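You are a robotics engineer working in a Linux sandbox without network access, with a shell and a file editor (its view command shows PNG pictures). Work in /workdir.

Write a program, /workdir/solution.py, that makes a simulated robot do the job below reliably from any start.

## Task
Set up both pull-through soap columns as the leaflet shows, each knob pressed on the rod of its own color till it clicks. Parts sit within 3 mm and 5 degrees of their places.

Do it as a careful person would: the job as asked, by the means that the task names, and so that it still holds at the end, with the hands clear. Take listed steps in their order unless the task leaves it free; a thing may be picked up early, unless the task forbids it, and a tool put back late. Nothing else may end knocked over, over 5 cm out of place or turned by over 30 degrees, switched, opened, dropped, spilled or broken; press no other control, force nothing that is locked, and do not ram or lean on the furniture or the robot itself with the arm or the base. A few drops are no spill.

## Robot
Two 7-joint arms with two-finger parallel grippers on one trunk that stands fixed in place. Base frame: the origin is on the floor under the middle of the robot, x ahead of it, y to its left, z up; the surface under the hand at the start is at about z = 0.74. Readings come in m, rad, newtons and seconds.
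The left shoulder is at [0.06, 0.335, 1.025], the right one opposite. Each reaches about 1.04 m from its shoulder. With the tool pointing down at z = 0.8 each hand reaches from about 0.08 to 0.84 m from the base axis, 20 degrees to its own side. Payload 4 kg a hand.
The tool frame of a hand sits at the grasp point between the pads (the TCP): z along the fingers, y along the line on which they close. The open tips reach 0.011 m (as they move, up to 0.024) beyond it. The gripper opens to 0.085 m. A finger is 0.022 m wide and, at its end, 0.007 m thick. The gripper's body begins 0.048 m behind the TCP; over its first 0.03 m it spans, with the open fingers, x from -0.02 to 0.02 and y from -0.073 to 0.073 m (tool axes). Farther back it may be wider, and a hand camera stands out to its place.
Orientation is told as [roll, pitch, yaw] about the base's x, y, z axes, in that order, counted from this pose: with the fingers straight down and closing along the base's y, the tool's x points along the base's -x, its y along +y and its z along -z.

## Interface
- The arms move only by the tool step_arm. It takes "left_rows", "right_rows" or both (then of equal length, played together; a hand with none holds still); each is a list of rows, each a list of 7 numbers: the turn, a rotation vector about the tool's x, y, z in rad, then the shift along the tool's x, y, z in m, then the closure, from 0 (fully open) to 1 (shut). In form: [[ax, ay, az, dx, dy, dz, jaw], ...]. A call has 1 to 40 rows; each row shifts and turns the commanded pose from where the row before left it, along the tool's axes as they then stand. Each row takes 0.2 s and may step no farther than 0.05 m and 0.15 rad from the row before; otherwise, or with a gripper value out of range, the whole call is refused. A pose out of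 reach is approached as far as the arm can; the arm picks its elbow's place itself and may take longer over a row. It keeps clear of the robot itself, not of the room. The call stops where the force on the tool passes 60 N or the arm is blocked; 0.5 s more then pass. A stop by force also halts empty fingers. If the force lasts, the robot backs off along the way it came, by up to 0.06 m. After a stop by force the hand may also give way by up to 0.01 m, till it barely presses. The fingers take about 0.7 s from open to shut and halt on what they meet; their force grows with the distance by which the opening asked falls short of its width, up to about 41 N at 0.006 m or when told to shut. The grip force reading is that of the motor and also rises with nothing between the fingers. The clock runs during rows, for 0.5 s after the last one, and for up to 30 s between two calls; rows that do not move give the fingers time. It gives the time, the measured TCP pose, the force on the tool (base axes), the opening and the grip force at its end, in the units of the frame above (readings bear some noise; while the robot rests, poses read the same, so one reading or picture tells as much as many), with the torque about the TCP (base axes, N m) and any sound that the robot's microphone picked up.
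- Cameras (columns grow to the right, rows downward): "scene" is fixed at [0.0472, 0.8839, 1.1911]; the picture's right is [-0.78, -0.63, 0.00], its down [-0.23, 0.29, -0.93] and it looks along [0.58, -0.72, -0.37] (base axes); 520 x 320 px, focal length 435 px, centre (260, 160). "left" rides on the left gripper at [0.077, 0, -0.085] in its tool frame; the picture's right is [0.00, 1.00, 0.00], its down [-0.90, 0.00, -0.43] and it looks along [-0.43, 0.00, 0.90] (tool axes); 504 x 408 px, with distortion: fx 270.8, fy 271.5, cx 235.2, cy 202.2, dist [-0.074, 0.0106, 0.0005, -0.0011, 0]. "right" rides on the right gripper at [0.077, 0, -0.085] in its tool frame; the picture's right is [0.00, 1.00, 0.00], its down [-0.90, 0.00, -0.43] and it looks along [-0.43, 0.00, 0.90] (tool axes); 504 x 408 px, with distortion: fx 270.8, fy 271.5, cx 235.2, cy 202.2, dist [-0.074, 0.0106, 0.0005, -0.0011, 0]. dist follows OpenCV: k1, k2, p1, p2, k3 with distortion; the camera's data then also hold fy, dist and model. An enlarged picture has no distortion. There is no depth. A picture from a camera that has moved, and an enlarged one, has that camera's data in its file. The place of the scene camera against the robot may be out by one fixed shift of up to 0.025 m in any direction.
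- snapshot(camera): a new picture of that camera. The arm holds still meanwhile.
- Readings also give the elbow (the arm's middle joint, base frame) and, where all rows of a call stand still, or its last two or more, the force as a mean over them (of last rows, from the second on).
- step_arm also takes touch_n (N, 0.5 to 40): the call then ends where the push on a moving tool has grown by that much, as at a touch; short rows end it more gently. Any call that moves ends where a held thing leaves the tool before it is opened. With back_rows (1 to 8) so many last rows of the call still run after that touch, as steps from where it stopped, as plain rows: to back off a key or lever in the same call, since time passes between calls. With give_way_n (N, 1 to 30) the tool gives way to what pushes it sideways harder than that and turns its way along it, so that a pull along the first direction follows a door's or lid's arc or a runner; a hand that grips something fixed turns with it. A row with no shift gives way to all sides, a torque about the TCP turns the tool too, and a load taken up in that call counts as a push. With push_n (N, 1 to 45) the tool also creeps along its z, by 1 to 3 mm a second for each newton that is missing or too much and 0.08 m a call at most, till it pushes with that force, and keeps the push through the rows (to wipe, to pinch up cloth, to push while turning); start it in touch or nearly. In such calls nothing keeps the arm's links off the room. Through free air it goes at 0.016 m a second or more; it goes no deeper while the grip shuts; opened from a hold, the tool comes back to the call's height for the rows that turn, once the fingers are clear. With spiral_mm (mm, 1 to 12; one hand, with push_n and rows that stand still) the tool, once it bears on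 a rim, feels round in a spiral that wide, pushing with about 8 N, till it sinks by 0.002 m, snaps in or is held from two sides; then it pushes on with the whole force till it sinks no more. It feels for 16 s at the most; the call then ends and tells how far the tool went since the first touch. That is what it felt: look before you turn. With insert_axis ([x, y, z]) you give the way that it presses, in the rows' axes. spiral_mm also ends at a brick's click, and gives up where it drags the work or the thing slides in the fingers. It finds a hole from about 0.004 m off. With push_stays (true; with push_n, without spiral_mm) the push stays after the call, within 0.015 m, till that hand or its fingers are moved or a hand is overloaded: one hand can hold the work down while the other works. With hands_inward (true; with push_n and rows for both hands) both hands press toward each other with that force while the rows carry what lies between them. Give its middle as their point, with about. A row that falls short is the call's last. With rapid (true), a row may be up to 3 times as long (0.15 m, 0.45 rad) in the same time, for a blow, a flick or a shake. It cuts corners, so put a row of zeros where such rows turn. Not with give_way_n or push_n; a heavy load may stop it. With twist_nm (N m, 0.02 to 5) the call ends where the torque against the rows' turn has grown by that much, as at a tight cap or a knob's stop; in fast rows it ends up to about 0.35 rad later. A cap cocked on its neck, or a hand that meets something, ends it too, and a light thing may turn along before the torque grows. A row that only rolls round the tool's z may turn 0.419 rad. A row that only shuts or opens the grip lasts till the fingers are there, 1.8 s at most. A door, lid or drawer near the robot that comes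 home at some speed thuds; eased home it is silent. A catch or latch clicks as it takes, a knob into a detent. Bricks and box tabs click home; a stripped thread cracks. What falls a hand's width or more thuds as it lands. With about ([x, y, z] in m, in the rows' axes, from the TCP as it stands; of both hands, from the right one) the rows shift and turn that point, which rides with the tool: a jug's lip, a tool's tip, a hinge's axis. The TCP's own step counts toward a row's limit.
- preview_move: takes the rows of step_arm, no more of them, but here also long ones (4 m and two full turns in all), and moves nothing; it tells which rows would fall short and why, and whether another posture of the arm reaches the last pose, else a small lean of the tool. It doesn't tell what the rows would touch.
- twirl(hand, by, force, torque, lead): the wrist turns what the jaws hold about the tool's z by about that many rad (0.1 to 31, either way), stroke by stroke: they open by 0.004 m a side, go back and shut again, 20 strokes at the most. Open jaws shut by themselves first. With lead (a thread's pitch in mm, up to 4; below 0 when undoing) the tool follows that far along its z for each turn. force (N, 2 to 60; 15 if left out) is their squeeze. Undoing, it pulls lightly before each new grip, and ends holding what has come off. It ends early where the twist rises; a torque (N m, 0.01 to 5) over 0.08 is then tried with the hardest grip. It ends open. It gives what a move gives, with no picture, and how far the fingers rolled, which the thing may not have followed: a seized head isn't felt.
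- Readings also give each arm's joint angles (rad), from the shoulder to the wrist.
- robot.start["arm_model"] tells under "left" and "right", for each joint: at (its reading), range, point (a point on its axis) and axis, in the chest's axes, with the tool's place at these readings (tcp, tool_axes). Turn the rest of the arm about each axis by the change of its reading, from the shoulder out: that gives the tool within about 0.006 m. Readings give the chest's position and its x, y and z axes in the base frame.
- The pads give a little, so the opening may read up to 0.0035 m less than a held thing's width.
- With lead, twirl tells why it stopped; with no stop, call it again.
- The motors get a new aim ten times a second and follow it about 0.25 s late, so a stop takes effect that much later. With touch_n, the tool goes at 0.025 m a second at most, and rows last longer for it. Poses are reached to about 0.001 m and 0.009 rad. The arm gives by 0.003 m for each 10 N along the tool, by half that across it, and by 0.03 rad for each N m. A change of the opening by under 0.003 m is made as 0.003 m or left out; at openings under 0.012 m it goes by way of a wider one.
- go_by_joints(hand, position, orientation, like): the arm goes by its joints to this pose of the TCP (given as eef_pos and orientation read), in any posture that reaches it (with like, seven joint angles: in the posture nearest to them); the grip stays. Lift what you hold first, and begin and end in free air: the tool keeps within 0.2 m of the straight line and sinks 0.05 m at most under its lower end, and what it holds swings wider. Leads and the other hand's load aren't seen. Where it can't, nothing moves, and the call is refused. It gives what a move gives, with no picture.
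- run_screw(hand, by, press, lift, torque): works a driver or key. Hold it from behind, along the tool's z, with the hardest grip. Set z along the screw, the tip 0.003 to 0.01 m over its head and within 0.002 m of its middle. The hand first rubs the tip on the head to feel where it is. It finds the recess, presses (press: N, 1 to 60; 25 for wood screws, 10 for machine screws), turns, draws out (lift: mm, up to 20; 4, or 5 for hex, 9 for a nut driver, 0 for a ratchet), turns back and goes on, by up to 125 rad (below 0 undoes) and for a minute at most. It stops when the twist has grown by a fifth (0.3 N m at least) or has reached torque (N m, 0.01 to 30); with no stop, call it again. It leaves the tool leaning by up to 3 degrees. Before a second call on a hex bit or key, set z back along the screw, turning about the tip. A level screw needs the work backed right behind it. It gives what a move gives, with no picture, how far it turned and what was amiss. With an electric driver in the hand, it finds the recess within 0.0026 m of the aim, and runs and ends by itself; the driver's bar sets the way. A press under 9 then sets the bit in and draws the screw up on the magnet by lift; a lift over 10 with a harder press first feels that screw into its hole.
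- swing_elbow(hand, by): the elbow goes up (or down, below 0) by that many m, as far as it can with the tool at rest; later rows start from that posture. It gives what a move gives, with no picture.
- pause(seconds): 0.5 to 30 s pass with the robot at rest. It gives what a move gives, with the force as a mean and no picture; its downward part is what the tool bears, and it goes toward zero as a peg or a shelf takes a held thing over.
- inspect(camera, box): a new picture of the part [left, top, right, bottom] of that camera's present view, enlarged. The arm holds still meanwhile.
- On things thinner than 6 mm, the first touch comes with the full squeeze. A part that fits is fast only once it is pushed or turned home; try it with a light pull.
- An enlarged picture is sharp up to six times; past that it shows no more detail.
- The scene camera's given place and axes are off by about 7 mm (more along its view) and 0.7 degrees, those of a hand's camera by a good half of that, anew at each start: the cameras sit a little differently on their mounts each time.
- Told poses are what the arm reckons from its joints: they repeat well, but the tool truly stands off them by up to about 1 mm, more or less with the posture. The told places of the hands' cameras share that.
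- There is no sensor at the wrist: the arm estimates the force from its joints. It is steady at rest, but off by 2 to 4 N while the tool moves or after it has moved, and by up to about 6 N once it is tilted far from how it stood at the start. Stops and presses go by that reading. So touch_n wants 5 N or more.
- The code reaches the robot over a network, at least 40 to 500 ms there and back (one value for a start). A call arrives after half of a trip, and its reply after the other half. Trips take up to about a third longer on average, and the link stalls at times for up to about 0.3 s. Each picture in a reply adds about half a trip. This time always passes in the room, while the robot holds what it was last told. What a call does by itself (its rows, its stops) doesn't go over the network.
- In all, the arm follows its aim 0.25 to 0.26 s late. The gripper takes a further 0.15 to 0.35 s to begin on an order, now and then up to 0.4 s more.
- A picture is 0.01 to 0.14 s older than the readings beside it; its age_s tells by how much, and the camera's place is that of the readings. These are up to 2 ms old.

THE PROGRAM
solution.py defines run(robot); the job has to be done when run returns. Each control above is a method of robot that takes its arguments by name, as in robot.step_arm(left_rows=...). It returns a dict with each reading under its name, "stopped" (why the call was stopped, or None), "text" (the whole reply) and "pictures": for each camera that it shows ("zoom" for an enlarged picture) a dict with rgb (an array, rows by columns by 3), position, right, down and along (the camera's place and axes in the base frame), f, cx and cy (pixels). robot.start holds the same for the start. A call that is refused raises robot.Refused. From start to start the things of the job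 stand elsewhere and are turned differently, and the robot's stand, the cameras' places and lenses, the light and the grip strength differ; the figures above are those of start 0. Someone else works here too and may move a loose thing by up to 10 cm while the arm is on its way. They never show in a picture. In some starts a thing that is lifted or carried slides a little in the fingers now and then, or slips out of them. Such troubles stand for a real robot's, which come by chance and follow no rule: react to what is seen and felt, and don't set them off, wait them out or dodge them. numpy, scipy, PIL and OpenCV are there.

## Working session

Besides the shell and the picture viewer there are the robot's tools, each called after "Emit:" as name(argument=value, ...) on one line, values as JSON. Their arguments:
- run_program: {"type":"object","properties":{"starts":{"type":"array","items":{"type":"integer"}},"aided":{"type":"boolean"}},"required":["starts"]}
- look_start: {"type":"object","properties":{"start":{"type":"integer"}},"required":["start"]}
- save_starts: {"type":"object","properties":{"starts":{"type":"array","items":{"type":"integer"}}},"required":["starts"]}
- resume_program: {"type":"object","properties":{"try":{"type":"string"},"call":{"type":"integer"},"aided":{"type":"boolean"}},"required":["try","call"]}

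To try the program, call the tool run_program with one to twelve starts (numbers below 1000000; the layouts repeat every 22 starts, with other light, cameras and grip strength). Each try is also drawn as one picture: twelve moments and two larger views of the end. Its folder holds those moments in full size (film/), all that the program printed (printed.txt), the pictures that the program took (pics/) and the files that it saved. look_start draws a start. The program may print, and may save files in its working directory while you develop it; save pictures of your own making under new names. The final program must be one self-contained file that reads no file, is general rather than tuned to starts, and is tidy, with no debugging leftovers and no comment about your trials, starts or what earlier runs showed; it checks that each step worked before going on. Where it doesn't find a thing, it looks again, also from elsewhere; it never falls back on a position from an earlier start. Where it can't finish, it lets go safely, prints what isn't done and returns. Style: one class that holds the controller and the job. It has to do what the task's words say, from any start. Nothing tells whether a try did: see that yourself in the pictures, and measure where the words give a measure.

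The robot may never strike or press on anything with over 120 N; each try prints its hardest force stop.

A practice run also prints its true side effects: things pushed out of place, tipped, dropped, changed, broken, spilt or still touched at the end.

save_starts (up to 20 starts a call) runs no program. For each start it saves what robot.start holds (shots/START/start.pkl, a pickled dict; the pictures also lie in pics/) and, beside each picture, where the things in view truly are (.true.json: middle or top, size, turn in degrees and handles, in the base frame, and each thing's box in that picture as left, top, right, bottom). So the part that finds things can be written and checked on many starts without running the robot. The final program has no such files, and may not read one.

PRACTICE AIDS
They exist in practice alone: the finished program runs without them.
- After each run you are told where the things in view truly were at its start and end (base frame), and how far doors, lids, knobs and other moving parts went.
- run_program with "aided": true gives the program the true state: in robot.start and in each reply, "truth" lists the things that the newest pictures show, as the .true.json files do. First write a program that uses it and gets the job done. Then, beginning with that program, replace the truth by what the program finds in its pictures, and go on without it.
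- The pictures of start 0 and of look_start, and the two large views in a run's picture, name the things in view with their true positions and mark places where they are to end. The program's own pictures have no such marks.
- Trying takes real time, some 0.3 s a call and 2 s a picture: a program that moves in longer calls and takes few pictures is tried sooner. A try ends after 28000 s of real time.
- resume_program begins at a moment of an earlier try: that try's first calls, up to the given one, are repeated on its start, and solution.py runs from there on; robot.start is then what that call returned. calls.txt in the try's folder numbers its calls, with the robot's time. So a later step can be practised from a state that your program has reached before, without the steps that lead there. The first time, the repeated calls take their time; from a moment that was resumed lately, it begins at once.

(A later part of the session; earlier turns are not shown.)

```bash
cd /workdir && cat src/b_job.py
```

```text
# ---------------------------------------------------------------- the arms and the room that they need

DOWN = np.diag([-1.0, 1.0, -1.0])
FULL_OPENING = 0.085
CRUISE = TABLE + 0.19  # an empty hand travels no lower than this, above whatever may have been moved
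SURVEY_HEIGHT = TABLE + 0.29
EASY_POSTURE = [-0.5, 0.3, 0.0, 1.5, 0.0, 1.3, 2.6]
WRIST_SOLIDS = [disc(42, -175, -95), disc(47, -330, -175), block(34, 22, -120, -72, x=73),
                block(26, 45, -185, -140, x=66), block(11, 25, -135, -88, x=-51)]


def tool_pose(state):
    """The pose for a state (x, y, z, lean about x, lean about y, heading)."""
    return frame(rotation([*state[3:5], 0]) @ rotation(UP * state[5]) @ DOWN, state[:3])


def bearing(arm, point):
    return np.arctan2(point[1] - arm.shoulder[1], point[0] - arm.shoulder[0])


def tool_state(arm, pose, roll=2.7):
    """The state for a pose, with the heading counted so that the wrist's roll is near the given one."""
    lean, outward = swing(-UP, pose[:3, 2]), bearing(arm, apply(pose, -0.309 * UP))
    heading = heading_of(rotation(-lean) @ pose[:3, :3] @ DOWN)
    middle = outward + arm.side * roll
    return np.array([*pose[:3, 3], *lean[:2], middle + wrapped(heading - middle)])


def strain(arm, pose):
    """How near the pose brings the arm to its limits: 0 is easy and 1 is out of reach."""
    upper, fore = 0.4208, 0.3143
    wrist = apply(pose, -0.309 * UP) - arm.shoulder
    distance = np.linalg.norm(wrist)
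    slope = np.arcsin(wrist[2] / distance) - np.arccos(np.clip((fore ** 2 + distance ** 2 - upper ** 2) / (2 * fore * distance), -1, 1))
    bend = np.arccos(np.clip((np.cos(slope) * unit(wrist * [1, 1, 0]) + np.sin(slope) * UP) @ pose[:3, 2], -1, 1))
    return max(ramp(distance, 0.68, 0.727), ramp(distance, 0.30, 0.255), ramp(bend, 1.8, 2.0))


def stance(arm, point, heading):
    """A pose with the TCP at the point, leaning outward no more than the reach asks for."""
    for lean in (0, 0.15, 0.3, 0.45):
        pose = tool_pose([*point, *(rotation(UP * bearing(arm, point)) @ [0, -lean, 0])[:2], heading])
        if strain(arm, pose) < 0.8:
            break
    return pose


def roll_of(arm, pose):
    return arm.side * (tool_state(arm, pose)[5] - bearing(arm, apply(pose, -0.309 * UP)))


@functools.lru_cache
def hand_cloud(*openings):
    """Points on the fingertips and on the rest of the hand at these openings, in the tool's frame."""
    fingers = [model(finger_solids(opening)).solids for opening in openings]
    return (surface(np.vstack([solids[:2] for solids in fingers]), 4 * MM),
            surface(np.vstack([solids[2:] for solids in fingers] + [model(WRIST_SOLIDS).solids]), 15 * MM))


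def relief(things):
    """Height maps of the things, widened by 2, 8 and 16 mm."""
    heights = np.full(PLAN_SIZE, TABLE, np.float32)
    pieces = [apply(thing.pose, corners(solid)) for thing in things for solid in thing.shape.solids]
    for piece in sorted(pieces, key=lambda piece: piece[:, 2].max()):
        cv2.fillConvexPoly(heights, cv2.convexHull(np.rint(to_cells(piece)[:, ::-1]).astype(np.int32)), piece[:, 2].max())
    tight, loose, wide = (cv2.dilate(heights, cv2.getStructuringElement(cv2.MORPH_ELLIPSE, (size, size))) for size in (3, 9, 17))
    return Record(tight=tight, loose=loose, wide=wide)


def look_up(plan, points):
    cells = np.clip(np.rint(to_cells(points)).astype(int), 0, np.array(PLAN_SIZE) - 1)
    return plan[cells[..., 0], cells[..., 1]]


def spread(poses, cloud):
    poses = np.asarray(poses)
    return cloud @ poses[:, :3, :3].transpose(0, 2, 1) + poses[:, None, :3, 3]


def clearance(poses, cloud, heights):
    """For each pose, the least height of the cloud's points over the map."""
    points = spread(poses, cloud)
    return (points[..., 2] - look_up(heights, points)).min(1)


def crowding(poses, openings, ground, least):
    """For each pose, a cost for how little room the hand has; infinite where it does not fit."""
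    tips, rest = hand_cloud(*openings)
    fits = (clearance(poses, tips, ground.tight) > least) & (clearance(poses, rest, ground.loose) > 3 * MM)
    cost = 0.6 * (clearance(poses, tips, ground.loose) < least) + 0.4 * (clearance(poses, rest, ground.wide) < 8 * MM)
    return np.where(fits, cost, np.inf)


def route(arm, start, end, cloud, ground, floor):
    """Three legs (up, across and down) between two states that keep the cloud off everything, or None."""
    span = (end - start)[:2]
    is_short = np.linalg.norm(span) < 0.06 and np.abs(end - start)[3:].max() < 0.4
    heights, margin = (ground.loose, 5 * MM) if is_short else (ground.wide, 14 * MM)
    share = np.linspace(0, 1, 4 + int(np.linalg.norm(span) / 0.01 + np.abs(end - start)[3:].max() / 0.1))
    options = []
    for bend in (0,) if is_short else (0, -0.07, 0.07, -0.14, 0.14):
        line = start + share[:, None] * (end - start)
        line[:, :2] += bend * np.sin(np.pi * share)[:, None] * unit(span[::-1] * [-1, 1])
        lack = margin - clearance([tool_pose(state) for state in line], cloud, heights)
        height = max([0 if is_short else floor, *(line[:, 2] + lack)[lack > 0]])
        line[:, 2] = np.interp(share, (0, 1), np.maximum((start[2], end[2]), height))
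        if all(strain(arm, tool_pose(state)) < 1 for state in line[2::3]):
            options.append((line[:, 2].mean() + 0.25 * abs(bend), [np.array([start, line[0]]), line, np.array([line[-1], end])]))
    return min(options, key=lambda option: option[0])[1] if options else None


def paced(states, shift, turn):
    """Poses along the states, eased at both ends, at most that shift and that turn apart."""
    steps = np.diff(states, axis=0)
    effort = np.r_[0, np.cumsum(np.maximum(np.linalg.norm(steps[:, :3], axis=1) / shift,
                                           (np.linalg.norm(steps[:, 3:5], axis=1) + abs(steps[:, 5])) / turn))]
    if effort[-1] < 1e-3:
        return []
    share = np.linspace(0, 1, int(1.3 * effort[-1]) + 2)[1:]
    share -= 0.3 * np.sin(2 * np.pi * share) / (2 * np.pi)
    return [tool_pose(np.array([np.interp(at * effort[-1], effort, column) for column in states.T])) for at in share]


def straight(start, end, shift):
    """Poses on the straight line to the end, at most that shift apart."""
    turn, way = rotation_vector(end[:3, :3] @ start[:3, :3].T), end[:3, 3] - start[:3, 3]
    count = 1 + int(max(np.linalg.norm(way) / shift, np.linalg.norm(turn) / 0.1))
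    return [nudged(start, np.r_[way, turn] * (index + 1) / count, start[:3, 3]) for index in range(count)]


def as_rows(start, poses, jaw):
    steps = [inverse(before) @ after for before, after in zip([start, *poses], poses)]
    return [[*map(float, rotation_vector(step[:3, :3])), *map(float, step[:3, 3]), float(jaw)] for step in steps]


def apart(one, other):
    """The distance and the angle between two poses."""
    return np.linalg.norm(one[:3, 3] - other[:3, 3]), np.linalg.norm(rotation_vector(one[:3, :3] @ other[:3, :3].T))


# ---------------------------------------------------------------- the job

# In mm. width: between the pads; tips, top: the lowest and the highest place for the pads on the standing part;
# waists: how far from its end the pads begin on the fallen part; axis: the height of the lying part's axis.
# Over the stand's foot, seat: where the part's foot ends; entries: where it first meets a hole or a pin, and of
# which part. slack: how far the fingertips pass down beside what carries the part; aside: a step back to see past it.
HANDLING = {
    'cup': Record(width=59.4, tips=10, top=20, waists=[2.5], axis=29.7,
                  seat=17, entries=[(24, None)], slack=0, aside=0),
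    'yoke': Record(width=24.1, tips=1.8, top=9, waists=[], axis=0,
                   seat=66, entries=[(75, None)], slack=6, aside=0),
    'tube': Record(width=51.6, tips=66, top=90, waists=[50, 34, 66], axis=25.8,
                   seat=21, entries=[(75, 'yoke'), (37, None)], slack=0, aside=0),
    'rod': Record(width=8, tips=101, top=126, waists=[50, 32, 68], axis=13,
                  seat=21, entries=[(111, 'tube')], slack=0, aside=30),
    'guide': Record(width=56, tips=4.5, top=15, waists=[2.5], axis=28,
                    seat=105, entries=[(147, 'rod'), (111, 'tube')], slack=8, aside=45),
    'knob': Record(width=25, tips=5, top=17, waists=[2.5], axis=12.5,
                   seat=137, entries=[(147, 'rod')], slack=0, aside=20),
}
# The angles between the hand and the part's axis, in degrees, for each way in which a part may rest.
LEANS = {'upright': (0, 12, 22, 30), 'lying': (50, 58, 66, 90), 'inverted': (130, 140, 148)}
WAYS = {'yoke': ['upright'], 'tube': ['upright', 'lying'], 'rod': ['upright', 'lying']}
ATTEMPTS = 12
POCKET = 64 * MM

# The leaflet's order: (part, colour, pocket), where pocket 1 is the left one.
ORDER = [('cup', 'orange', -1), ('cup', 'orange', 1), ('yoke', 'black', 0), ('tube', None, 1), ('tube', None, -1),
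         ('rod', 'teal', -1), ('rod', 'pink', 1), ('guide', 'white', 1), ('guide', 'white', -1),
         ('knob', 'teal', -1), ('knob', 'pink', 1)]

# How far a pose may be off: sideways, in height, in tilt and in heading.
DOUBT = {'leaflet': (0.012, 0.002, 0.004, 0.05), 'stand': (0.006, 0.001, 0.002, 0.05),
         'board': (0.008, 0.0003, 0.001, 0.05), 'ring': (0.003, 0.0005, 0.001, 0.01)}
LOOSE_DOUBT = (0.004, 0.003, 0.13, 0.06)
FALLEN_DOUBT = (0.007, 0.014, 0.25, 0.1)
SEATED_DOUBT = (0.0015, 0.0006, 0.008, 0.02)
FOUND, CONVINCING = 0.38, 0.62  # matches at which a thing counts as seen, and as seen beyond doubt


def grips(part):
    """Ways to hold the part, the best first; hold is the tool's pose in the part's frame."""
    facts, way, options = HANDLING[part.kind], way_of(part.pose), []
    for degrees, sign, more, room in itertools.product(LEANS[way], (1, -1), (0, 2, 4), (17, 9)):
        lean = np.radians(degrees)
        axes, corner = rotation([0, sign * lean, 0]) @ DOWN, 11 * np.sin(lean)
        across = max(-7, 2.5 + 11 * abs(np.cos(lean)) - facts.axis)
        if way == 'upright':
            height = facts.tips + more + corner
            tips = [(min(0, height - facts.top) / 2 * np.tan(lean), height)] * int((lean > 0 or sign > 0) and facts.tips + more < facts.top - 4)
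        elif way == 'lying':
            tips = [(min(across + 2.5 * more, facts.width / 8 - 3.5), waist + corner) for waist in facts.waists]
        else:
            tips = [(across, part.shape.hull[:, 2].max() / MM - waist - more - corner) for waist in facts.waists]
        for index, (x, z) in enumerate(tips):
            hold = frame(axes, np.array([sign * x, 0, z]) * MM - axes[:, 2] * fingertip(facts.width * MM))
            cost = (2.5 * lean if way == 'upright' else 0.4 * index) + 0.25 * more + 0.7 * (room < 10)
            options.append(Record(cost=cost, hold=hold, opening=(facts.width + room) * MM, family=(degrees, sign, index)))
    return sorted(options, key=lambda option: option.cost)


def spun(shape, pose, hold, tool):
    """The tool's poses for the shape at that pose, turned about its axis; the first is the one nearest to the tool."""
    if way_of(pose) == 'lying':
        first, count = np.arctan2(pose[2, 1], pose[2, 0]), 2
    elif shape.is_round:
        wanted = pose[:3, :3].T @ tool[:3, 1]
        first, count = np.arctan2(wanted[1], wanted[0]) - np.arctan2(hold[1, 1], hold[0, 1]), 24
    else:
        first, count = 0, 2
    return [pose @ frame(rotation(UP * (first + index * 2 * np.pi / count))) @ hold for index in range(count)]


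def approach_of(pose):
    return pose[:3, 2] if way_of(pose) == 'upright' else UP


class ColumnSetup:
    """Drives the arms, keeps track of the things on the table and works through the leaflet."""

    def __init__(self, robot):
        self.robot, self.readings, self.heard = robot, dict(robot.start), ''
        self.arms = [self.new_arm('left', 1), self.new_arm('right', -1)]
        self.leaflet, self.stand = new_thing('leaflet', 'white'), new_thing('stand', 'brown')
        self.steps = [Record(kind=kind, colour=colour, pocket=pocket, part=None, done=False, clicked=False, attempts=0)
                      for kind, colour, pocket in ORDER]
        parts = [new_thing(kind, colour) for kind, colour, _ in ORDER]
        self.things = [self.leaflet, self.stand, *(new_thing('board', 'tan') for _ in range(2)),
                       *(part for part in parts if part.colour), *(new_thing('ring', 'brown') for _ in range(2)),
                       *(part for part in parts if not part.colour)]
        self.table, self.surveys, self.is_stale = None, 0, True

    def new_arm(self, name, side):
        arm = Record(name=name, side=side, shoulder=np.array([0.06, 0.335 * side, 1.025]), lens=self.readings['pictures'][name],
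                     mount=None, gray=None, jaw=0.0, load=None, hold=None, goal=None, heading=0.0, mishaps=0, is_parked=False)
        arm.aim = self.tool(arm)
        arm.camera = inverse(arm.aim) @ new_view(arm.lens, name, []).told
        return arm

    # ------------------------------------------------------------ moving

    def tool(self, arm):
        axes = Rotation.from_euler('xyz', self.readings[arm.name + '_orientation']).as_matrix() @ DOWN
        return frame(axes, self.readings[arm.name + '_eef_pos'])

    def opening(self, arm):
        return float(np.clip(self.readings[arm.name + '_width'], 0, FULL_OPENING))

    def state(self, arm):
        return tool_state(arm, arm.aim, 2.9 - self.readings[arm.name + '_joint angles'][6])

    def drive(self, arm, poses, **options):
        """Plays the poses and keeps track of the commanded pose. Returns why it stopped early, if it did."""
        arm.is_parked = False
        for first in range(0, len(poses), 40):
            batch = poses[first:first + 40]
            reply = self.robot.step_arm(**{arm.name + '_rows': as_rows(arm.aim, batch, arm.jaw)}, **options)
            self.readings.update(reply)
            self.heard += reply['text']
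            tool, aim = self.tool(arm), batch[-1]
            distance, angle = apart(tool, aim)
            shift = (tool - aim)[:3, 3] * (1 if reply['stopped'] or distance > 2.5 * MM else 0.25)
            turn = rotation_vector(tool[:3, :3] @ aim[:3, :3].T) * (1 if angle > 0.04 else 0.2)
            arm.aim = nudged(aim, np.r_[shift, turn], aim[:3, 3])
            if arm.load:
                arm.load.pose = tool @ inverse(arm.hold)
                self.check_load(arm, reply['stopped'])
            if reply['stopped'] or distance > 0.015 or angle > 0.1:
                return reply['stopped'] or 'the pose is out of reach'
        return None

    def check_load(self, arm, was_stopped):
        if was_stopped and 'as was asked' not in was_stopped:
            self.readings.update(self.robot.pause(seconds=1.0))
        if not self.is_gripping(arm, arm.load):
            part, arm.load = arm.load, None
            part.pose = None
            raise RuntimeError(f'the {part.kind} slipped out of the {arm.name} hand')

    def is_gripping(self, arm, part):
< truncated lines 283-718 >
                if legs:
                    self.take_turn(arm)
                    way = [shifted(plan.pick, UP * 0.06), plan.pick, tool_pose(legs[1][0]), tool_pose(legs[1][-1]), plan.place]
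                    if self.can_follow(arm, way):
                        return plan
        return None

    def placing(self, arm, goal):
        """The tool's pose that puts the held part at the goal, as the part now sits in the fingers."""
        poses, costs = self.placings(arm, arm.load, arm.hold, goal, relief(self.others()), (-2 if goal.step else -12) * MM)
        costs += 0.6 * abs(np.array([tool_state(arm, pose)[5] for pose in poses]) - arm.heading)
        if not np.isfinite(costs.min()):
            raise RuntimeError(f'the {arm.load.kind} cannot be put down as it is held')
        arm.heading = tool_state(arm, poses[costs.argmin()])[5]
        return poses[costs.argmin()]

    # ------------------------------------------------------------ handling

    def fetch(self, part, step):
        """Grips the part and lifts it. Returns the arm that holds it."""
        for looks in range(7):
            plan = self.plan(part, step, 0.3 * looks ** 2)
            if not plan and looks:
                raise RuntimeError(f'no hand can take the {part.kind} from where it is')
            if not plan:
                self.locate(self.reach_over(centre_of(part)), part)
                continue
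            arm, approach, facts = plan.arm, approach_of(part.pose), HANDLING[part.kind]
            rise = (22 + (facts.top - facts.tips if way_of(part.pose) == 'upright' else facts.width / 2 + 12)) * MM
            hover = shifted(plan.pick, approach * rise)
            distance, angle = apart(self.tool(arm), hover)
            self.set_opening(arm, plan.opening)
            if looks > 1 and distance < 0.008 and angle < 0.15:
                break
            if looks and np.linalg.norm((self.tool(arm) - hover)[:2, 3]) < 0.06:
                self.move(arm, hover, 0)
            else:
                high = shifted(hover, UP * max(0.02, CRUISE - hover[2, 3]))
                self.move(arm, high if way_of(part.pose) == 'upright' else stance(arm, high[:3, 3], tool_state(arm, high)[5]))
            self.locate(arm, part)
        else:
            raise RuntimeError(f'the {part.kind} was not seen at the same place twice')
        near = shifted(plan.pick, approach * (rise - 0.012))
        self.drive(arm, straight(arm.aim, near, 0.008))
        lag = (self.tool(arm) - arm.aim)[:3, 3]
        late = shifted(plan.pick, approach * 0.004 - lag)
        self.drive(arm, straight(arm.aim, late, 0.005) + straight(late, shifted(plan.pick, -lag), 0.002), touch_n=8)
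        if apart(self.tool(arm), plan.pick)[0] > 3.5 * MM:
            raise RuntimeError(f'the fingers met something on their way to the {part.kind}')
        self.set_opening(arm, 0)
        self.drive(arm, [arm.aim])
        if not self.is_gripping(arm, part):
            self.set_opening(arm, plan.opening)
            self.drive(arm, [arm.aim])
            raise RuntimeError(f'the {part.kind} is not in the grip')
        arm.load, arm.hold, arm.goal, arm.mishaps = part, plan.hold, plan.goal, 0
        arm.heading, part.was_lifted = tool_state(arm, plan.place)[5], True
        self.slide(arm, UP * 0.025, 0.009)
        return arm

    def release(self, arm, rise):
        """Lets go of the load and draws the hand off upward."""
        part, arm.load = arm.load, None
        self.set_opening(arm, HANDLING[part.kind].width * MM + 12 * MM)
        self.drive(arm, [arm.aim])
        self.slide(arm, UP * rise, 0.015)

    def set_down(self, arm, goal):
        """Puts the load down on a free spot."""
        self.move(arm, shifted(self.placing(arm, goal), UP * goal.rise))
        self.measure_load(arm)
        place = self.placing(arm, goal)
        self.move(arm, shifted(place, UP * 0.012))
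        self.drive(arm, straight(arm.aim, shifted(place, -UP * 0.004), 0.0015), touch_n=6)
        arm.load.pose = goal.pose
        self.release(arm, 0.06)

    def put_aside(self, arm):
        """Puts the load down where that is easiest; after each mishap it tries the next spot."""
        part, ground = arm.load, relief(self.others())
        options = [(self.placings(arm, part, arm.hold, goal, ground, -12 * MM)[1].min() + (way == 'lying'), goal)
                   for way in WAYS.get(part.kind, ('upright', 'lying')) for goal in self.free_spots(part, way)]
        goals = [goal for cost, goal in sorted(options, key=lambda option: option[0]) if np.isfinite(cost)]
        if not goals:
            raise RuntimeError(f'there is no free spot for the {part.kind}')
        self.set_down(arm, goals[max(0, arm.mishaps - 2) % len(goals)])

    def lower_and_release(self, arm):
        """Lowers the load onto whatever is below it."""
        self.drive(arm, straight(arm.aim, shifted(arm.aim, UP * (TABLE - arm.aim[2, 3])), 0.004), touch_n=6)
        self.release(arm, 0.06)

    def entries(self, arm, step):
        """The points at which the part's foot meets the parts that take it, the highest first."""
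        facts, points = HANDLING[step.kind], []
        for height, kind in facts.entries:
            point = apply(self.stand.pose, [step.pocket * POCKET, 0, height * MM])
            host = next((other for other in self.steps if other.kind == kind and other.pocket in (0, step.pocket)), None)
            if host:
                guess = new_thing('rod top' if kind == 'rod' else kind, None, self.seat(host))
                top = new_thing('top', None, frame(origin=point), model([disc(36 if kind != 'rod' else 14, -25, 0)]))
                found = fit(guess, [self.look(arm, [top], 0.006)], self.others(host.part), SEATED_DOUBT)
                if found.match > FOUND + 0.1:
                    point[:2] = apply(found.pose, apply(inverse(guess.pose), point))[:2]
            points.append(point)
        return points

    def insert(self, arm, step):
        """Lowers the held part into its seat by sight and by feel, and lets go of it there."""
        part, facts = arm.load, HANDLING[step.kind]
        for _ in range(3):
            goal = self.seat_goal(step)
            above = shifted(self.placing(arm, goal), UP * goal.rise)
            aside = shifted(above, -unit(above[:3, 0] * [1, 1, 0]) * facts.aside * MM)
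            is_free = strain(arm, aside) < 1 and clearance([aside], self.cloud(arm, [facts.width * MM], part, arm.hold), relief(self.others()).loose)[0] > 6 * MM
            self.move(arm, aside if is_free else above)
            whole = self.look(arm)
            self.locate_stand(whole)
            self.measure_load(arm)
            if apart(self.seat(step), goal.pose)[0] < 0.01 and apart(self.placing(arm, goal), above)[1] < 0.25:
                break
        entries, goal = self.entries(arm, step), self.seat_goal(step)
        place = self.placing(arm, goal)

        def tool_at(point, rise):
            return shifted(place, point + UP * rise - goal.pose[:3, 3])

        self.move(arm, tool_at(entries[0], 0.016))
        self.drive(arm, straight(arm.aim, tool_at(entries[0], 0.005), 0.004))
        lag = ((self.tool(arm) - arm.aim) @ inverse(arm.hold))[:3, 3] * [1, 1, 0]
        if step.kind == 'tube':
            lag -= self.pass_yoke(arm, step, tool_at(entries[0] - lag, 0))
        way = [tool_at(point - lag, rise) for point in entries for rise in (0.004, -0.003)]
        bottom = np.array([*entries[-1][:2], goal.pose[2, 3]]) - lag
        if entries[-1][2] - bottom[2] > 0.01:
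            way.append(tool_at(bottom, 0.003))
        way.append(tool_at(bottom, -0.006))
        self.heard = ''
        for force in (8, 12, 16):
            poses = []
            for end in way:
                start = poses[-1] if poses else arm.aim
                if end[2, 3] < start[2, 3]:
                    poses += straight(start, end, 0.0045 if start[2, 3] - end[2, 3] > 0.012 else 0.0015)
            self.drive(arm, poses, touch_n=force)
            if part.pose[2, 3] - goal.pose[2, 3] < 3.2 * MM or step.kind == 'knob' and part.pose[2, 3] < entries[0][2] - 5 * MM:
                break
        else:
            height = part.pose[2, 3]
            self.slide(arm, UP * (entries[0][2] + 0.016 - height), 0.008)
            raise RuntimeError(f'the {part.kind} stuck {(height - goal.pose[2, 3]) / MM:.0f} mm above its seat')
        if step.kind == 'knob':
            for force in (18, 26):
                if not self.has_clicked():
                    self.drive(arm, straight(arm.aim, tool_at(bottom, -force * 0.7 * MM), 0.001), touch_n=force)
            self.slide(arm, UP * 0.002)
        self.release(arm, (facts.top - facts.tips + 45) * MM + 0.025 * (step.kind == 'guide'))
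        step.clicked = step.kind == 'knob' and self.has_clicked()

    def pass_yoke(self, arm, step, entry):
        """Takes the tube's foot through the yoke, which tips at a touch. Returns the sideways shift that frees it."""
        shift, probes = np.zeros(3), np.vstack([circle(1.6, 0, count=6), circle(2.8, 0, count=8)]) * MM
        for depth in (0.006, 0.014, 0.024):
            self.drive(arm, straight(arm.aim, shifted(entry, shift - UP * depth), 0.0015), touch_n=7)
            if self.is_yoke_level(arm, step):
                continue
            middle = arm.aim
            for probe in probes:
                self.drive(arm, straight(arm.aim, shifted(middle, probe), 0.001))
                if self.is_yoke_level(arm, step):
                    shift += probe
                    break
            else:
                self.drive(arm, [middle] + straight(middle, shifted(entry, UP * 0.016), 0.003))
                raise RuntimeError('the tube tips the yoke')
        return shift

    def is_yoke_level(self, arm, step):
        host = next(other for other in self.steps if other.kind == 'yoke')
        level, view = self.seat(host), self.look(arm, [host.part], 0.01)
        hinge, axis = apply(level, [step.pocket * 24 * MM, 0, 0]), level[:3, 1] * step.pocket
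        guesses = [moved(by_edges(host.part), nudged(level, np.r_[0, 0, 0, axis * angle], hinge)) for angle in (0, 0.1, 0.2, 0.3)]
        found = likeliest([fit(guess, [view], self.others(host.part), (0.0015, 0.001, 0.03, 0.02)) for guess in guesses])
        return tilt_of(found.pose) < 0.04

    def has_clicked(self):
        return 'snap' in self.heard or 'click' in self.heard

    def press(self, arm, step):
        """Presses the knob that sits on its rod with the shut fingers, till it clicks or goes no farther."""
        top = apply(self.seat(step), UP * 0.022)
        touch = stance(arm, top, self.state(arm)[5])
        touch = shifted(touch, -touch[:3, 2] * fingertip(0))
        self.set_opening(arm, 0)
        self.move(arm, shifted(touch, UP * 0.04), 0)
        self.drive(arm, straight(arm.aim, shifted(touch, UP * 0.015), 0.005))
        self.heard = ''
        is_home = self.drive(arm, straight(arm.aim, shifted(touch, -UP * 0.028), 0.0012), touch_n=35)
        self.drive(arm, straight(arm.aim, shifted(touch, UP * 0.035), 0.01))
        self.set_opening(arm, 0.04)
        self.drive(arm, [arm.aim])
        step.clicked = self.has_clicked()
        if not step.clicked and not is_home:
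            raise RuntimeError('the knob did not click')

    def is_at_seat(self, step, pose, slack=1.0):
        top = UP * HANDLING[step.kind].top * MM
        return (np.linalg.norm(apply(pose, top) - apply(self.seat(step), top)) < 4.5 * MM * slack
                and tilt_of(pose) < np.radians(5) * slack)

    def sits_in_place(self, arm, step):
        part = step.part
        whole = self.look(arm)
        part.pose = self.seat(step)
        self.locate_stand(whole)
        self.refresh(whole, part)
        part.pose = self.seat(step)
        guess = moved(part, part.pose)
        guess.colour = None
        found = fit(guess, [self.look(arm, [part], 0.01)], self.others(part), (0.0015, 0.002, 0.02, 0.02))
        return found.match > FOUND and self.is_at_seat(step, found.pose)

    def choose_part(self, step):
        """The part for the step: of two alike, the one that is at the seat already or else the one on its side."""
        parts = [part for part in self.loose_parts() if (part.kind, part.colour) == (step.kind, step.colour) and part.pose is not None]
        if not parts:
            raise RuntimeError(f'the {step.kind} was not found')
        return max(parts, key=lambda part: step.pocket * part.pose[1, 3] + 10 * self.is_at_seat(step, part.pose, 3))

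    def next_step(self):
        return next((step for step in self.steps if not step.done), None)

    def advance(self, step):
        """Takes the step's part one move further: to its seat, or to a better place to start from."""
        arm = next((arm for arm in self.arms if arm.load), None)
        if arm and arm.mishaps > 1:
            self.put_aside(arm)
            return
        if not arm and self.is_stale:
            self.survey()
            if step is not self.next_step():
                return
        if not arm:
            part = step.part = step.part if step.clicked else self.choose_part(step)
            if step.clicked or self.is_at_seat(step, part.pose, 3 if step.kind == 'knob' else 1):
                arm = self.reach_over(self.seat(step)[:3, 3])
            else:
                arm = self.fetch(part, step)
        if arm.load and not arm.goal.step:
            self.set_down(arm, arm.goal)
            return
        if arm.load:
            self.insert(arm, step)
        if step.kind == 'knob' and not step.clicked:
            self.press(arm, step)
        step.done = self.sits_in_place(arm, step)
        if not step.done:
            raise RuntimeError(f'the {step.kind} does not sit in its place')

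    def attempt(self, action, subject):
        """Carries out the action. After a mishap the empty hands draw off upward, and the table is due for a survey."""
        try:
            action(subject)
        except Exception as mishap:
            print(f'Mishap: {mishap}.')
            self.is_stale = True
            for arm in self.arms:
                arm.mishaps += 1
                if not arm.load and arm.aim[2, 3] < CRUISE:
                    self.slide(arm, UP * min(0.08, CRUISE - arm.aim[2, 3]), 0.015)

    def run(self):
        for arm in self.arms:
            self.attempt(self.park, arm)
        while (step := self.next_step()) and step.attempts < ATTEMPTS:
            step.attempts += 1
            self.attempt(self.advance, step)
        for arm in self.arms:
            for action in (self.put_aside, self.lower_and_release):
                if arm.load:
                    self.attempt(action, arm)
            self.attempt(self.park, arm)
        left = [' '.join(filter(None, (step.colour, step.kind))) for step in self.steps if not step.done]
        print(f'Not done: {", ".join(left)}.' if left else 'Both columns are set up.')


def run(robot):
    ColumnSetup(robot).run()
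```

```bash
cd /workdir && sed -n 280,720p src/b_job.py
```

```text
            raise RuntimeError(f'the {part.kind} slipped out of the {arm.name} hand')

    def is_gripping(self, arm, part):
        return -4.5 < self.opening(arm) / MM - HANDLING[part.kind].width < 2.5

    def set_opening(self, arm, opening):
        arm.jaw = float(np.clip(1 - opening / FULL_OPENING, 0, 1))

    def cloud(self, arm, openings, load=None, hold=None):
        tips, rest = hand_cloud(*(round(opening, 3) for opening in openings))
        carried = [apply(inverse(hold), surface(load.shape.solids, 8 * MM))] if load else []
        return np.vstack([tips[::3], rest, *carried])

    def move(self, arm, goal, floor=CRUISE):
        """Takes the hand to the goal, over and around whatever is in the way."""
        openings = [self.opening(arm)] + ([] if arm.load else [FULL_OPENING * (1 - arm.jaw)])
        cloud, ground = self.cloud(arm, openings, arm.load, arm.hold), relief(self.others())
        legs = route(arm, self.state(arm), tool_state(arm, goal), cloud, ground, 0 if arm.load else floor)
        if legs is None:
            raise RuntimeError(f'there is no free way for the {arm.name} hand')
        poses = []
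        for leg in legs:
            part = paced(leg, 0.035 if arm.load else 0.045, 0.14)
            poses += part + part[-1:]
        stopped = self.drive(arm, poses or [goal])
        if stopped:
            raise RuntimeError(f'the {arm.name} hand was stopped: {stopped}')
        if apart(self.tool(arm), goal)[0] > 2.5 * MM:
            self.drive(arm, straight(arm.aim, goal, 0.01) + [goal])

    def slide(self, arm, shift, step=0.02):
        return self.drive(arm, straight(arm.aim, shifted(arm.aim, shift), step))

    def park(self, arm):
        """Takes the open hand out of the way, where the arm can also get out of a twisted posture."""
        if arm.is_parked:
            return
        place, heading = [0.42, 0.52 * arm.side, SURVEY_HEIGHT + 0.05], arm.side * 1.0
        self.set_opening(arm, FULL_OPENING)
        self.move(arm, tool_pose([*place, 0, 0, heading]), CRUISE if self.surveys else SURVEY_HEIGHT)
        joints = self.readings[arm.name + '_joint angles']
        if abs(joints[0]) > 1.6 or abs(joints[4]) > 0.8:
            self.readings.update(self.robot.go_by_joints(hand=arm.name, position=place, orientation=[0, 0, heading], like=EASY_POSTURE))
            arm.aim = self.tool(arm)
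        arm.is_parked = True

    def take_turn(self, arm):
        for other in self.arms:
            if other is not arm:
                self.park(other)

    def can_follow(self, arm, goals):
        """Whether the robot itself expects to reach these poses one after the other."""
        states = [self.state(arm)] + [tool_state(arm, goal) for goal in goals]
        poses = [pose for leg in zip(states, states[1:]) for pose in paced(np.array(leg), 0.6, 1.4)]
        try:
            return 'every row is in reach' in self.robot.preview_move(**{arm.name + '_rows': as_rows(arm.aim, poses, arm.jaw)})['text']
        except self.robot.Refused:
            return True

    # ------------------------------------------------------------ looking

    def others(self, thing=None):
        """The things that stand on the table at known places, but for this one."""
        return [other for other in self.things
                if other.pose is not None and not among(other, [thing, *(arm.load for arm in self.arms)])]

    def seated(self):
        return [step.part for step in self.steps if step.done]

    def loose_parts(self):
        return [thing for thing in self.things if thing.kind in PARTS and not among(thing, self.seated())]

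    def nearer_arm(self, point):
        return self.arms[int(point[1] < 0)]

    def look(self, arm, around=(), margin=0.012, box=None):
        """A picture from the hand's camera: the whole view, or enlarged around these things."""
        tool, lens = self.tool(arm), arm.lens
        size = np.array(lens['rgb'].shape[1::-1])
        if around:
            local = apply(inverse(tool @ arm.camera), np.vstack([apply(thing.pose, thing.shape.hull) for thing in around]))
            rays = np.clip(local[:, :2] / np.maximum(local[:, 2:], 0.02), -1.2, 1.2)
            pixels = lens['f'] * rays * (1 + lens['dist'][0] * (rays ** 2).sum(1))[:, None] + [lens['cx'], lens['cy']]
            extent = np.ptp(pixels, axis=0) + 2 * margin * lens['f'] / max(0.05, local[:, 2].min())
            extent = size * np.clip((extent / size).max(), 0.2, 1)
            corner = np.clip((pixels.min(0) + pixels.max(0) - extent) / 2, 0, size - extent)
            box = [*corner, *(corner + extent)]
        picture = self.robot.inspect(camera=arm.name, box=[int(edge) for edge in box or [0, 0, *size]])['pictures']['zoom']
        blockers = [new_thing('hand', None, tool, model(finger_solids(self.opening(arm))))]
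        view = new_view(picture, arm.name, blockers + ([moved(arm.load, arm.load.pose)] if arm.load else []))
        self.calibrate_view(arm, view)
        return view

    @staticmethod
    def calibrate_view(arm, view):
        view.gray, view.camera = arm.gray, view.told if arm.mount is None else view.told @ arm.mount

    def adopt(self, thing, found):
        """Takes over a fitted pose; what sits on the stand goes along with it."""
        pose = found.pose
        if thing is self.stand:
            wanted = np.pi / 2 if thing.pose is None else heading_of(thing.pose)
            if abs(wrapped(heading_of(pose) - wanted)) > np.pi / 2:
                pose = pose @ frame(rotation(UP * np.pi))
            for part in self.seated():
                part.pose = pose @ inverse(thing.pose) @ part.pose
        elif thing.kind in ('tube', 'yoke'):
            outward = unit((centre_of(found) - self.nearer_arm(centre_of(found)).shoulder) * [1, 1, 0])
            if pose[:3, 2] @ (UP - 0.5 * outward) < -0.05:
                pose = pose @ frame(rotation([np.pi, 0, 0]), 2 * thing.shape.centre)
        thing.pose, thing.match = pose, found.match

    def sightings(self, thing, views, others, way):
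        """Fits of the thing, resting on the table in that way, at the likeliest places in the views."""
        views = [unexplained(view, [self.table, *others]) for view in views]
        wide = views if thing.kind == 'tube' else [view for view in views if view.f < 300] or views
        poses = candidates(thing, way, wide, lies_over(self.table, plan_points(TABLE), 0.012),
                           TABLE + 4 * MM * (thing.kind in PARTS), 7 if thing.kind == 'tube' else 3)
        return self.likely_fits(thing, poses, views, others, DOUBT.get(thing.kind, LOOSE_DOUBT))

    def sightings_aloft(self, part, views):
        """Fits of a part that may have fallen onto other things or against them."""
        others, mounted = self.others(part), [self.stand, *self.seated()]
        misleading = [other for other in others if other is self.leaflet or other.colour == part.colour
                      or not part.colour and not among(other, mounted)]
        views = [unexplained(view, [self.table, *misleading]) for view in views if view.f > 300]
        heights = cv2.dilate(relief([other for other in others if other is not self.leaflet]).tight, np.ones((41, 41)))
        poses = [pose for way in WAYS.get(part.kind, LEANS) for rise in (12, 36, 70, 112)
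                 for pose in candidates(part, way, views, heights > TABLE + 0.65 * rise * MM, TABLE + rise * MM, 2)]
        seats = [self.seat(step) for step in self.steps if step.kind == part.kind and not step.done]
        return (self.likely_fits(part, poses, views, others, FALLEN_DOUBT)
                + self.likely_fits(part, seats, views, others, LOOSE_DOUBT))

    def likely_fits(self, thing, poses, views, others, doubt):
        guesses = [moved(thing, pose) for pose in poses]
        fits = [fit(guess, clearest(guess, views, others, 3), others, doubt) for guess in guesses]
        return [found for found in fits if found.match > FOUND and self.is_possible(found, others)]

    def is_possible(self, thing, others):
        """Whether the part would rest on something, outside of the other things."""
        if thing.kind not in PARTS:
            return True
        hull = apply(thing.pose, thing.shape.hull)
        below = clearance([np.eye(4)], hull, relief(others).loose)[0]
        return (hull[:, 2].min() > TABLE - 6 * MM and below < 8 * MM and lies_over(self.table, centre_of(thing))
                and all(gap(thing, other) > 0.03 for other in others if other.kind == thing.kind)
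                and all(overlap(thing, other, 3 * MM) < 0.02 for other in others if gap(thing, other) < 0.3))

    def find(self, thing, views):
        """Searches the views for the thing, however it rests. Returns the best fit, or None."""
        others, fits = self.others(thing), []
        for way in WAYS.get(thing.kind, LEANS) if thing.kind in PARTS else ['upright']:
            fits += self.sightings(thing, views, others, way)
            if fits and likeliest(fits).match > CONVINCING:
                return likeliest(fits)
        if thing.was_lifted and self.stand.pose is not None:
            fits += self.sightings_aloft(thing, views)
        return likeliest(fits)

    def survey(self):
        """Looks over the whole table with both hands and finds every thing that is not on the stand."""
        views, shift = {}, 0.035 * np.array([(0, 0), (1, 1), (-1, -1), (1, -1), (-1, 1)][self.surveys % 5])
        for arm in self.arms:
            self.take_turn(arm)
            self.set_opening(arm, FULL_OPENING)
            views[arm.name] = []
            for x, y in np.array([(0.42, 0.16), (0.62, 0.18), (0.61, 0.38), (0.38, 0.37)]) + shift:
                place = [x, y * arm.side, SURVEY_HEIGHT]
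                self.move(arm, tool_pose([*place, 0, 0, bearing(arm, place) + 0.4 * arm.side]), SURVEY_HEIGHT)
                views[arm.name] += [self.look(arm, box=box) for box in (None, (0, 30, 280, 257), (200, 30, 480, 257))]
            if arm.gray is None:
                arm.gray = table_gray(views[arm.name])
        self.surveys += 1
        for arm in self.arms[::-1]:
            for view in views[arm.name]:
                self.calibrate_view(arm, view)
        self.table = table_top(sum(views.values(), []))
        for arm in self.arms[::-1]:
            if arm.mount is None:
                self.place_things([self.leaflet, self.stand], sum(views.values(), []), keep=True)
                views[arm.name] += self.calibrate(arm)
                for view in views[arm.name]:
                    self.calibrate_view(arm, view)
        views, checked = sum(views.values(), []), []
        self.table = table_top(views)
        self.check_seated(views)
        things = [thing for thing in self.things if not among(thing, self.seated())]
        for _ in range(3):
            self.place_things(things, views)
            things = [thing for thing in things if thing.kind in PARTS and (thing.pose is None or thing.match < CONVINCING - 0.1)]
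            unsure = [thing for thing in things if thing.pose is not None and all(gap(thing, other) > 0.02 for other in checked)]
            if not unsure:
                break
            for thing in unsure:
                checked.append(moved(thing, thing.pose))
                spot = new_thing('spot', None, frame(origin=centre_of(thing)), model([disc(45, -20, 45)]))
                views.append(self.look(self.reach_over(centre_of(thing)), [spot, thing]))
        for part in self.loose_parts():
            if part.pose is not None:
                others = self.others(part)
                self.adopt(part, self.at_rest(part, clearest(part, views, others, 3), others))
        self.is_stale = self.surveys < 3 and any(part.pose is None for part in self.loose_parts())

    def check_seated(self, views):
        """Takes back each step whose part has nothing on it yet and is no longer in its place."""
        self.place_things([self.stand], views)
        for index, step in enumerate(self.steps):
            if step.done and not any(later.done and later.pocket * step.pocket >= 0 for later in self.steps[index + 1:]):
                part, others = by_edges(step.part), self.others(step.part)
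                if fit(part, clearest(part, views, others, 3), others, SEATED_DOUBT).match < FOUND + 0.1:
                    step.done = self.sits_in_place(self.reach_over(centre_of(part)), step)

    def reach_over(self, point):
        """Brings the nearer hand straight over the point, and returns its arm."""
        arm = self.nearer_arm(point)
        self.take_turn(arm)
        self.move(arm, stance(arm, [*point[:2], CRUISE + 0.02], bearing(arm, point) + 0.6 * arm.side))
        return arm

    def place_things(self, things, views, keep=False):
        """Confirms the things that are where they were, then searches for the rest."""
        missing = []
        for thing in things:
            if thing.pose is not None and not keep:
                others = self.others(thing)
                guess = moved(thing, thing.pose if thing.kind in PARTS else levelled(thing.pose))
                found = fit(guess, clearest(guess, views, others, 3), others, DOUBT.get(thing.kind, LOOSE_DOUBT))
                if found.match > FOUND + 0.1:
                    self.adopt(thing, found)
                    continue
            if thing.pose is None or not keep:
                missing.append(thing)
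        for thing in missing:
            if thing.kind in PARTS:
                thing.pose = None
        for thing in missing:
            found = self.find(thing, views)
            if found:
                self.adopt(thing, found)

    def calibrate(self, arm):
        """Finds how the camera sits on the hand, from views of the stand from all sides."""
        if self.stand.pose is None:
            raise RuntimeError('the stand was not found')
        self.take_turn(arm)
        centre, ground, views = centre_of(self.stand), relief(self.others()), []
        outward = bearing(arm, centre)
        for roll, out, across in ((0.45, 0.0, 0.0), (1.8, 0.3, 0.0), (3.3, 0.45, 0.0), (4.7, 0.15, 0.25)):
            for distance, more in itertools.product((0.30, 0.34, 0.38), (0, 0.15, 0.3)):
                lean = rotation(UP * outward) @ [across * arm.side, -out - more, 0]
                pose = tool_pose([0, 0, 0, *lean[:2], outward + arm.side * roll])
                pose = shifted(pose, centre - apply(pose @ arm.camera, UP * distance))
                if (pose[2, 3] > CRUISE - 0.01 and strain(arm, pose) < 0.9
                        and clearance([pose], hand_cloud(FULL_OPENING)[1], ground.wide)[0] > 0.025 and self.can_follow(arm, [pose])):
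                    self.move(arm, pose)
                    views.append(self.look(arm, [self.stand], 0.025))
                    break
        fits = [(fit(self.stand, [view], [self.leaflet] * (self.leaflet.pose is not None), (0.007, 0.007, 0.01, 0.05)), view) for view in views]
        fits = [(found, trace(found, view, [])) for found, view in fits if found.match > CONVINCING]
        if len(fits) < 3:
            self.stand.pose = None
            raise RuntimeError('the stand was not seen well enough to calibrate on')
        arm.mount, self.stand.pose = mount_correction(self.stand, fits)
        return views

    def refresh(self, view, skip):
        """Follows up any loose part that the view should show and does not."""
        for part in self.loose_parts():
            if among(part, self.others(skip)):
                others = self.others(part)
                seen = trace(part, view, others)
                match = fit(part, [view], others, LOOSE_DOUBT).match if seen and seen.share > 0.5 else 1
                found = self.find(part, [view]) if match < FOUND else None
                if found and found.match > FOUND + 0.1 and gap(found, part) < 0.14:
                    self.adopt(part, found)
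                elif match < FOUND / 2:
                    self.is_stale = True

    def measure(self, part, views):
        """The best fit of a loose part near its known place."""
        others, part = self.others(part), by_edges(part)
        best = fit(part, views, others, LOOSE_DOUBT)
        if best.match < CONVINCING + 0.1 or part.kind == 'knob':
            rival = likeliest([fit(guess, views, others, LOOSE_DOUBT) for guess in other_attitudes(part)])
            best = rival if rival.evidence > best.evidence + 3 else best
        return self.at_rest(best, views, others)

    @staticmethod
    def at_rest(found, views, others):
        """The fit of a part that rests on the table or a board, if that agrees with the views; else the free fit."""
        rest = settled(found, others)
        rest = fit(rest, views, others, (0.002, 0.001, 0.004 + 0.1 * min(0.3, np.sin(tilt_of(rest.pose))), 0.03))
        return rest if rest.match > found.match - 0.08 or rest.evidence > found.evidence else found

    def locate(self, arm, part):
        """Finds the part from above, also where someone has moved it."""
        whole, close = self.look(arm), self.look(arm, [part], 0.02)
        self.refresh(whole, part)
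        found = self.measure(part, [close])
        if found.match < FOUND + 0.05 or not self.is_possible(found, self.others(part)):
            found = self.find(part, [whole])
        if not found:
            part.pose = None
            raise RuntimeError(f'the {part.kind} is no longer where it was')
        self.adopt(part, found)

    def locate_stand(self, view):
        others = self.others(self.stand)
        found = fit(moved(self.stand, levelled(self.stand.pose)), [view], others, (0.003, 0.001, 0.002, 0.02))
        if found.match < FOUND + 0.1:
            found = likeliest(self.sightings(self.stand, [view], [other for other in others if not among(other, self.seated())], 'upright'))
        if not found:
            raise RuntimeError('the stand is no longer where it was')
        self.adopt(self.stand, found)

    def measure_load(self, arm):
        """Finds how the part sits in the fingers."""
        part, tool = arm.load, self.tool(arm)
        view = self.look(arm, [part], 0.012)
        view.blockers = view.blockers[:1]
        guess, doubt = by_edges(part), (0.002, 0.002, 0.04, 0.03)
        best = fit(guess, [view], [], doubt)
        if best.match < CONVINCING:
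            grip = apply(tool, UP * (fingertip(self.opening(arm)) - 6 * MM))
            slips = [nudged(guess.pose, np.r_[-UP * drop, tool[:3, 1] * angle], grip)
                     for angle in (-0.36, -0.24, -0.12, 0, 0.12, 0.24, 0.36) for drop in (0, 5 * MM, 10 * MM)]
            slipped = likeliest([fit(moved(guess, pose), [view], [], doubt) for pose in slips])
            best = slipped if slipped.match > best.match + 0.08 else best
        if best.match > FOUND:
            part.pose, arm.hold = best.pose, inverse(best.pose) @ tool

    # ------------------------------------------------------------ planning

    def seat(self, step):
        return self.stand.pose @ frame(origin=(step.pocket * POCKET, 0, HANDLING[step.kind].seat * MM))

    def free_spots(self, part, way):
        """Flat, free places where the part can rest in that way, near it and within reach of both arms."""
        heights, cloud, goals = relief(self.others(part)).tight, surface(part.shape.solids, 0.012), []
        is_flat = (heights == cv2.dilate(heights, None)) & (heights < TABLE + 7 * MM) & lies_over(self.table, plan_points(TABLE))
        room = cv2.distanceTransform(is_flat.astype(np.uint8), cv2.DIST_L2, 5) * CELL
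        points = lattice(np.arange(0.3, 0.67, 0.02), np.arange(-0.44, 0.45, 0.02), [0])
        points[:, 2] = look_up(heights, points)
        turns = [0] if part.shape.is_round and way == 'upright' else [0, 1, -1]
        for turn in turns:
            poses = [resting(part.shape, rotation(UP * (bearing(self.nearer_arm(point), point) + np.pi + 1.4 * turn))
                             @ rotation([0, resting_tilt(part.kind, way), 0]), point) for point in points]
            margins = look_up(room, spread(poses, cloud)).min(1)
            costs = (np.linalg.norm(points[:, :2] - [0.45, 0], axis=1) + 0.5 * np.linalg.norm((points - part.pose[:3, 3])[:, :2], axis=1)
                     + 0.3 * abs(turn) + 0.3 * ramp(margins, 0.035, 0.01) + np.where(margins > 0.01, 0, np.inf))
            for _ in range(6):
                best = costs.argmin()
                if np.isfinite(costs[best]):
                    goals.append(Record(pose=poses[best], rise=0.02, step=None, cost=costs[best], slack=0))
                costs[np.linalg.norm(points - points[best], axis=1) < 0.1] = np.inf
        return goals

    def seat_goal(self, step):
        facts = HANDLING[step.kind]
        return Record(pose=self.seat(step), rise=(facts.entries[0][0] - facts.seat + 16) * MM, step=step, cost=0,
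                      slack=facts.slack * MM)

    def goals(self, part, step):
        """Where the part may go next, in order of preference: to its seat, onto its foot, or onto its side."""
        way = way_of(part.pose)
        if way == 'upright':
            yield [self.seat_goal(step)]
        if way != 'inverted':
            yield self.free_spots(part, 'upright')
        if way != 'upright':
            ground = relief(self.others(part))
            yield [goal for goal in self.free_spots(part, 'lying') if self.can_be_stood_up(moved(part, goal.pose), ground)]

    def can_be_stood_up(self, part, ground):
        grip = next(grip for grip in grips(part) if grip.family == (LEANS['lying'][1], 1, 0))
        return self.pickings(self.nearer_arm(part.pose[:3, 3]), part, grip, ground)[1].min() < 2

    def pose_costs(self, arm, poses, room, ceiling):
        """The cost of working at each pose, given the cost of the room there; the arm must also reach the ceiling."""
        costs = np.array(room, float)
        for index in np.nonzero(np.isfinite(costs))[0]:
            pose = poses[index]
            roll, effort = roll_of(arm, pose), max(strain(arm, shifted(pose, UP * rise)) for rise in (0, max(0, ceiling - pose[2, 3])))
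            lean = tilt_of(pose @ frame(DOWN))
            usable = effort < 1 and 0.3 < roll < 5.15 and lean < 1.35
            costs[index] += 1.2 * effort ** 2 + 0.6 * lean + 0.3 * ramp(roll, 0.6, 0.3) if usable else np.inf
        return costs

    def pickings(self, arm, part, grip, ground):
        """The tool's poses that take the part with this grip, and their costs."""
        poses, openings = spun(part.shape, part.pose, grip.hold, arm.aim), (HANDLING[part.kind].width * MM, grip.opening)
        room = np.maximum(*(crowding([shifted(pose, approach_of(part.pose) * rise) for pose in poses], openings, ground, MM)
                            for rise in (0, 0.03)))
        return poses, grip.cost + self.pose_costs(arm, poses, room, CRUISE) + 0.5 * (arm.side * part.pose[1, 3] < 0)

    def placings(self, arm, part, hold, goal, ground, least):
        """The tool's poses that put the part at the goal, and their costs."""
        width = HANDLING[part.kind].width * MM
        poses = spun(part.shape, goal.pose, hold, arm.aim)
        room = crowding(poses, (width, width + 12 * MM), ground, least - goal.slack)
        return poses, goal.cost + self.pose_costs(arm, poses, room, max(CRUISE, poses[0][2, 3] + goal.rise))

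    def plans(self, part, goals, inertia):
        """Ways to take the part to one of the goals, the cheapest first; inertia favours the hand's present turn."""
        ground, plans, served = relief(self.others(part)), [], set()
        for grip, arm in itertools.product(grips(part), self.arms):
            if (grip.family, arm.name) in served or sum(plan.cost < grip.cost + 1 for plan in plans) >= 6:
                continue
            picks, pick_costs = self.pickings(arm, part, grip, ground)
            if not np.isfinite(pick_costs).any():
                continue
            states = np.array([tool_state(arm, pick) for pick in picks])
            pick_costs += abs(states - self.state(arm))[:, 3:].sum(1) * (0.08 + inertia) + 2 * inertia * arm.is_parked
            options = []
            for goal in goals:
                places, place_costs = self.placings(arm, part, grip.hold, goal, ground, 0.5 * MM)
                options += [(place, cost, goal) for place, cost in zip(places, place_costs) if np.isfinite(cost)]
            if options or len(goals) > 1:
                served.add((grip.family, arm.name))
            if not options:
                continue
            turns = abs(states[:, 5:] - [tool_state(arm, place)[5] for place, _, _ in options])
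            costs = pick_costs[:, None] + [cost for _, cost, _ in options] + 0.1 * turns
            for _ in range(2):
                first, second = np.unravel_index(costs.argmin(), costs.shape)
                if np.isfinite(costs[first, second]):
                    plans.append(Record(cost=costs[first, second], arm=arm, pick=picks[first], place=options[second][0],
                                        goal=options[second][2], opening=grip.opening, hold=grip.hold))
                costs[abs(states[:, 5] - states[first, 5]) < 0.6] = np.inf
        return sorted(plans, key=lambda plan: plan.cost)

    def plan(self, part, step, inertia):
        """The best way to take the part toward its seat that the robot can follow, or None."""
        ground, width = relief(self.others(part)), HANDLING[part.kind].width * MM
        for goals in self.goals(part, step):
            for plan in self.plans(part, goals, inertia)[:12]:
                arm, above = plan.arm, shifted(plan.place, UP * plan.goal.rise)
                legs = route(arm, tool_state(arm, plan.pick), tool_state(arm, above), self.cloud(arm, [width], part, plan.hold), ground, 0)
                if legs:
                    self.take_turn(arm)
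```

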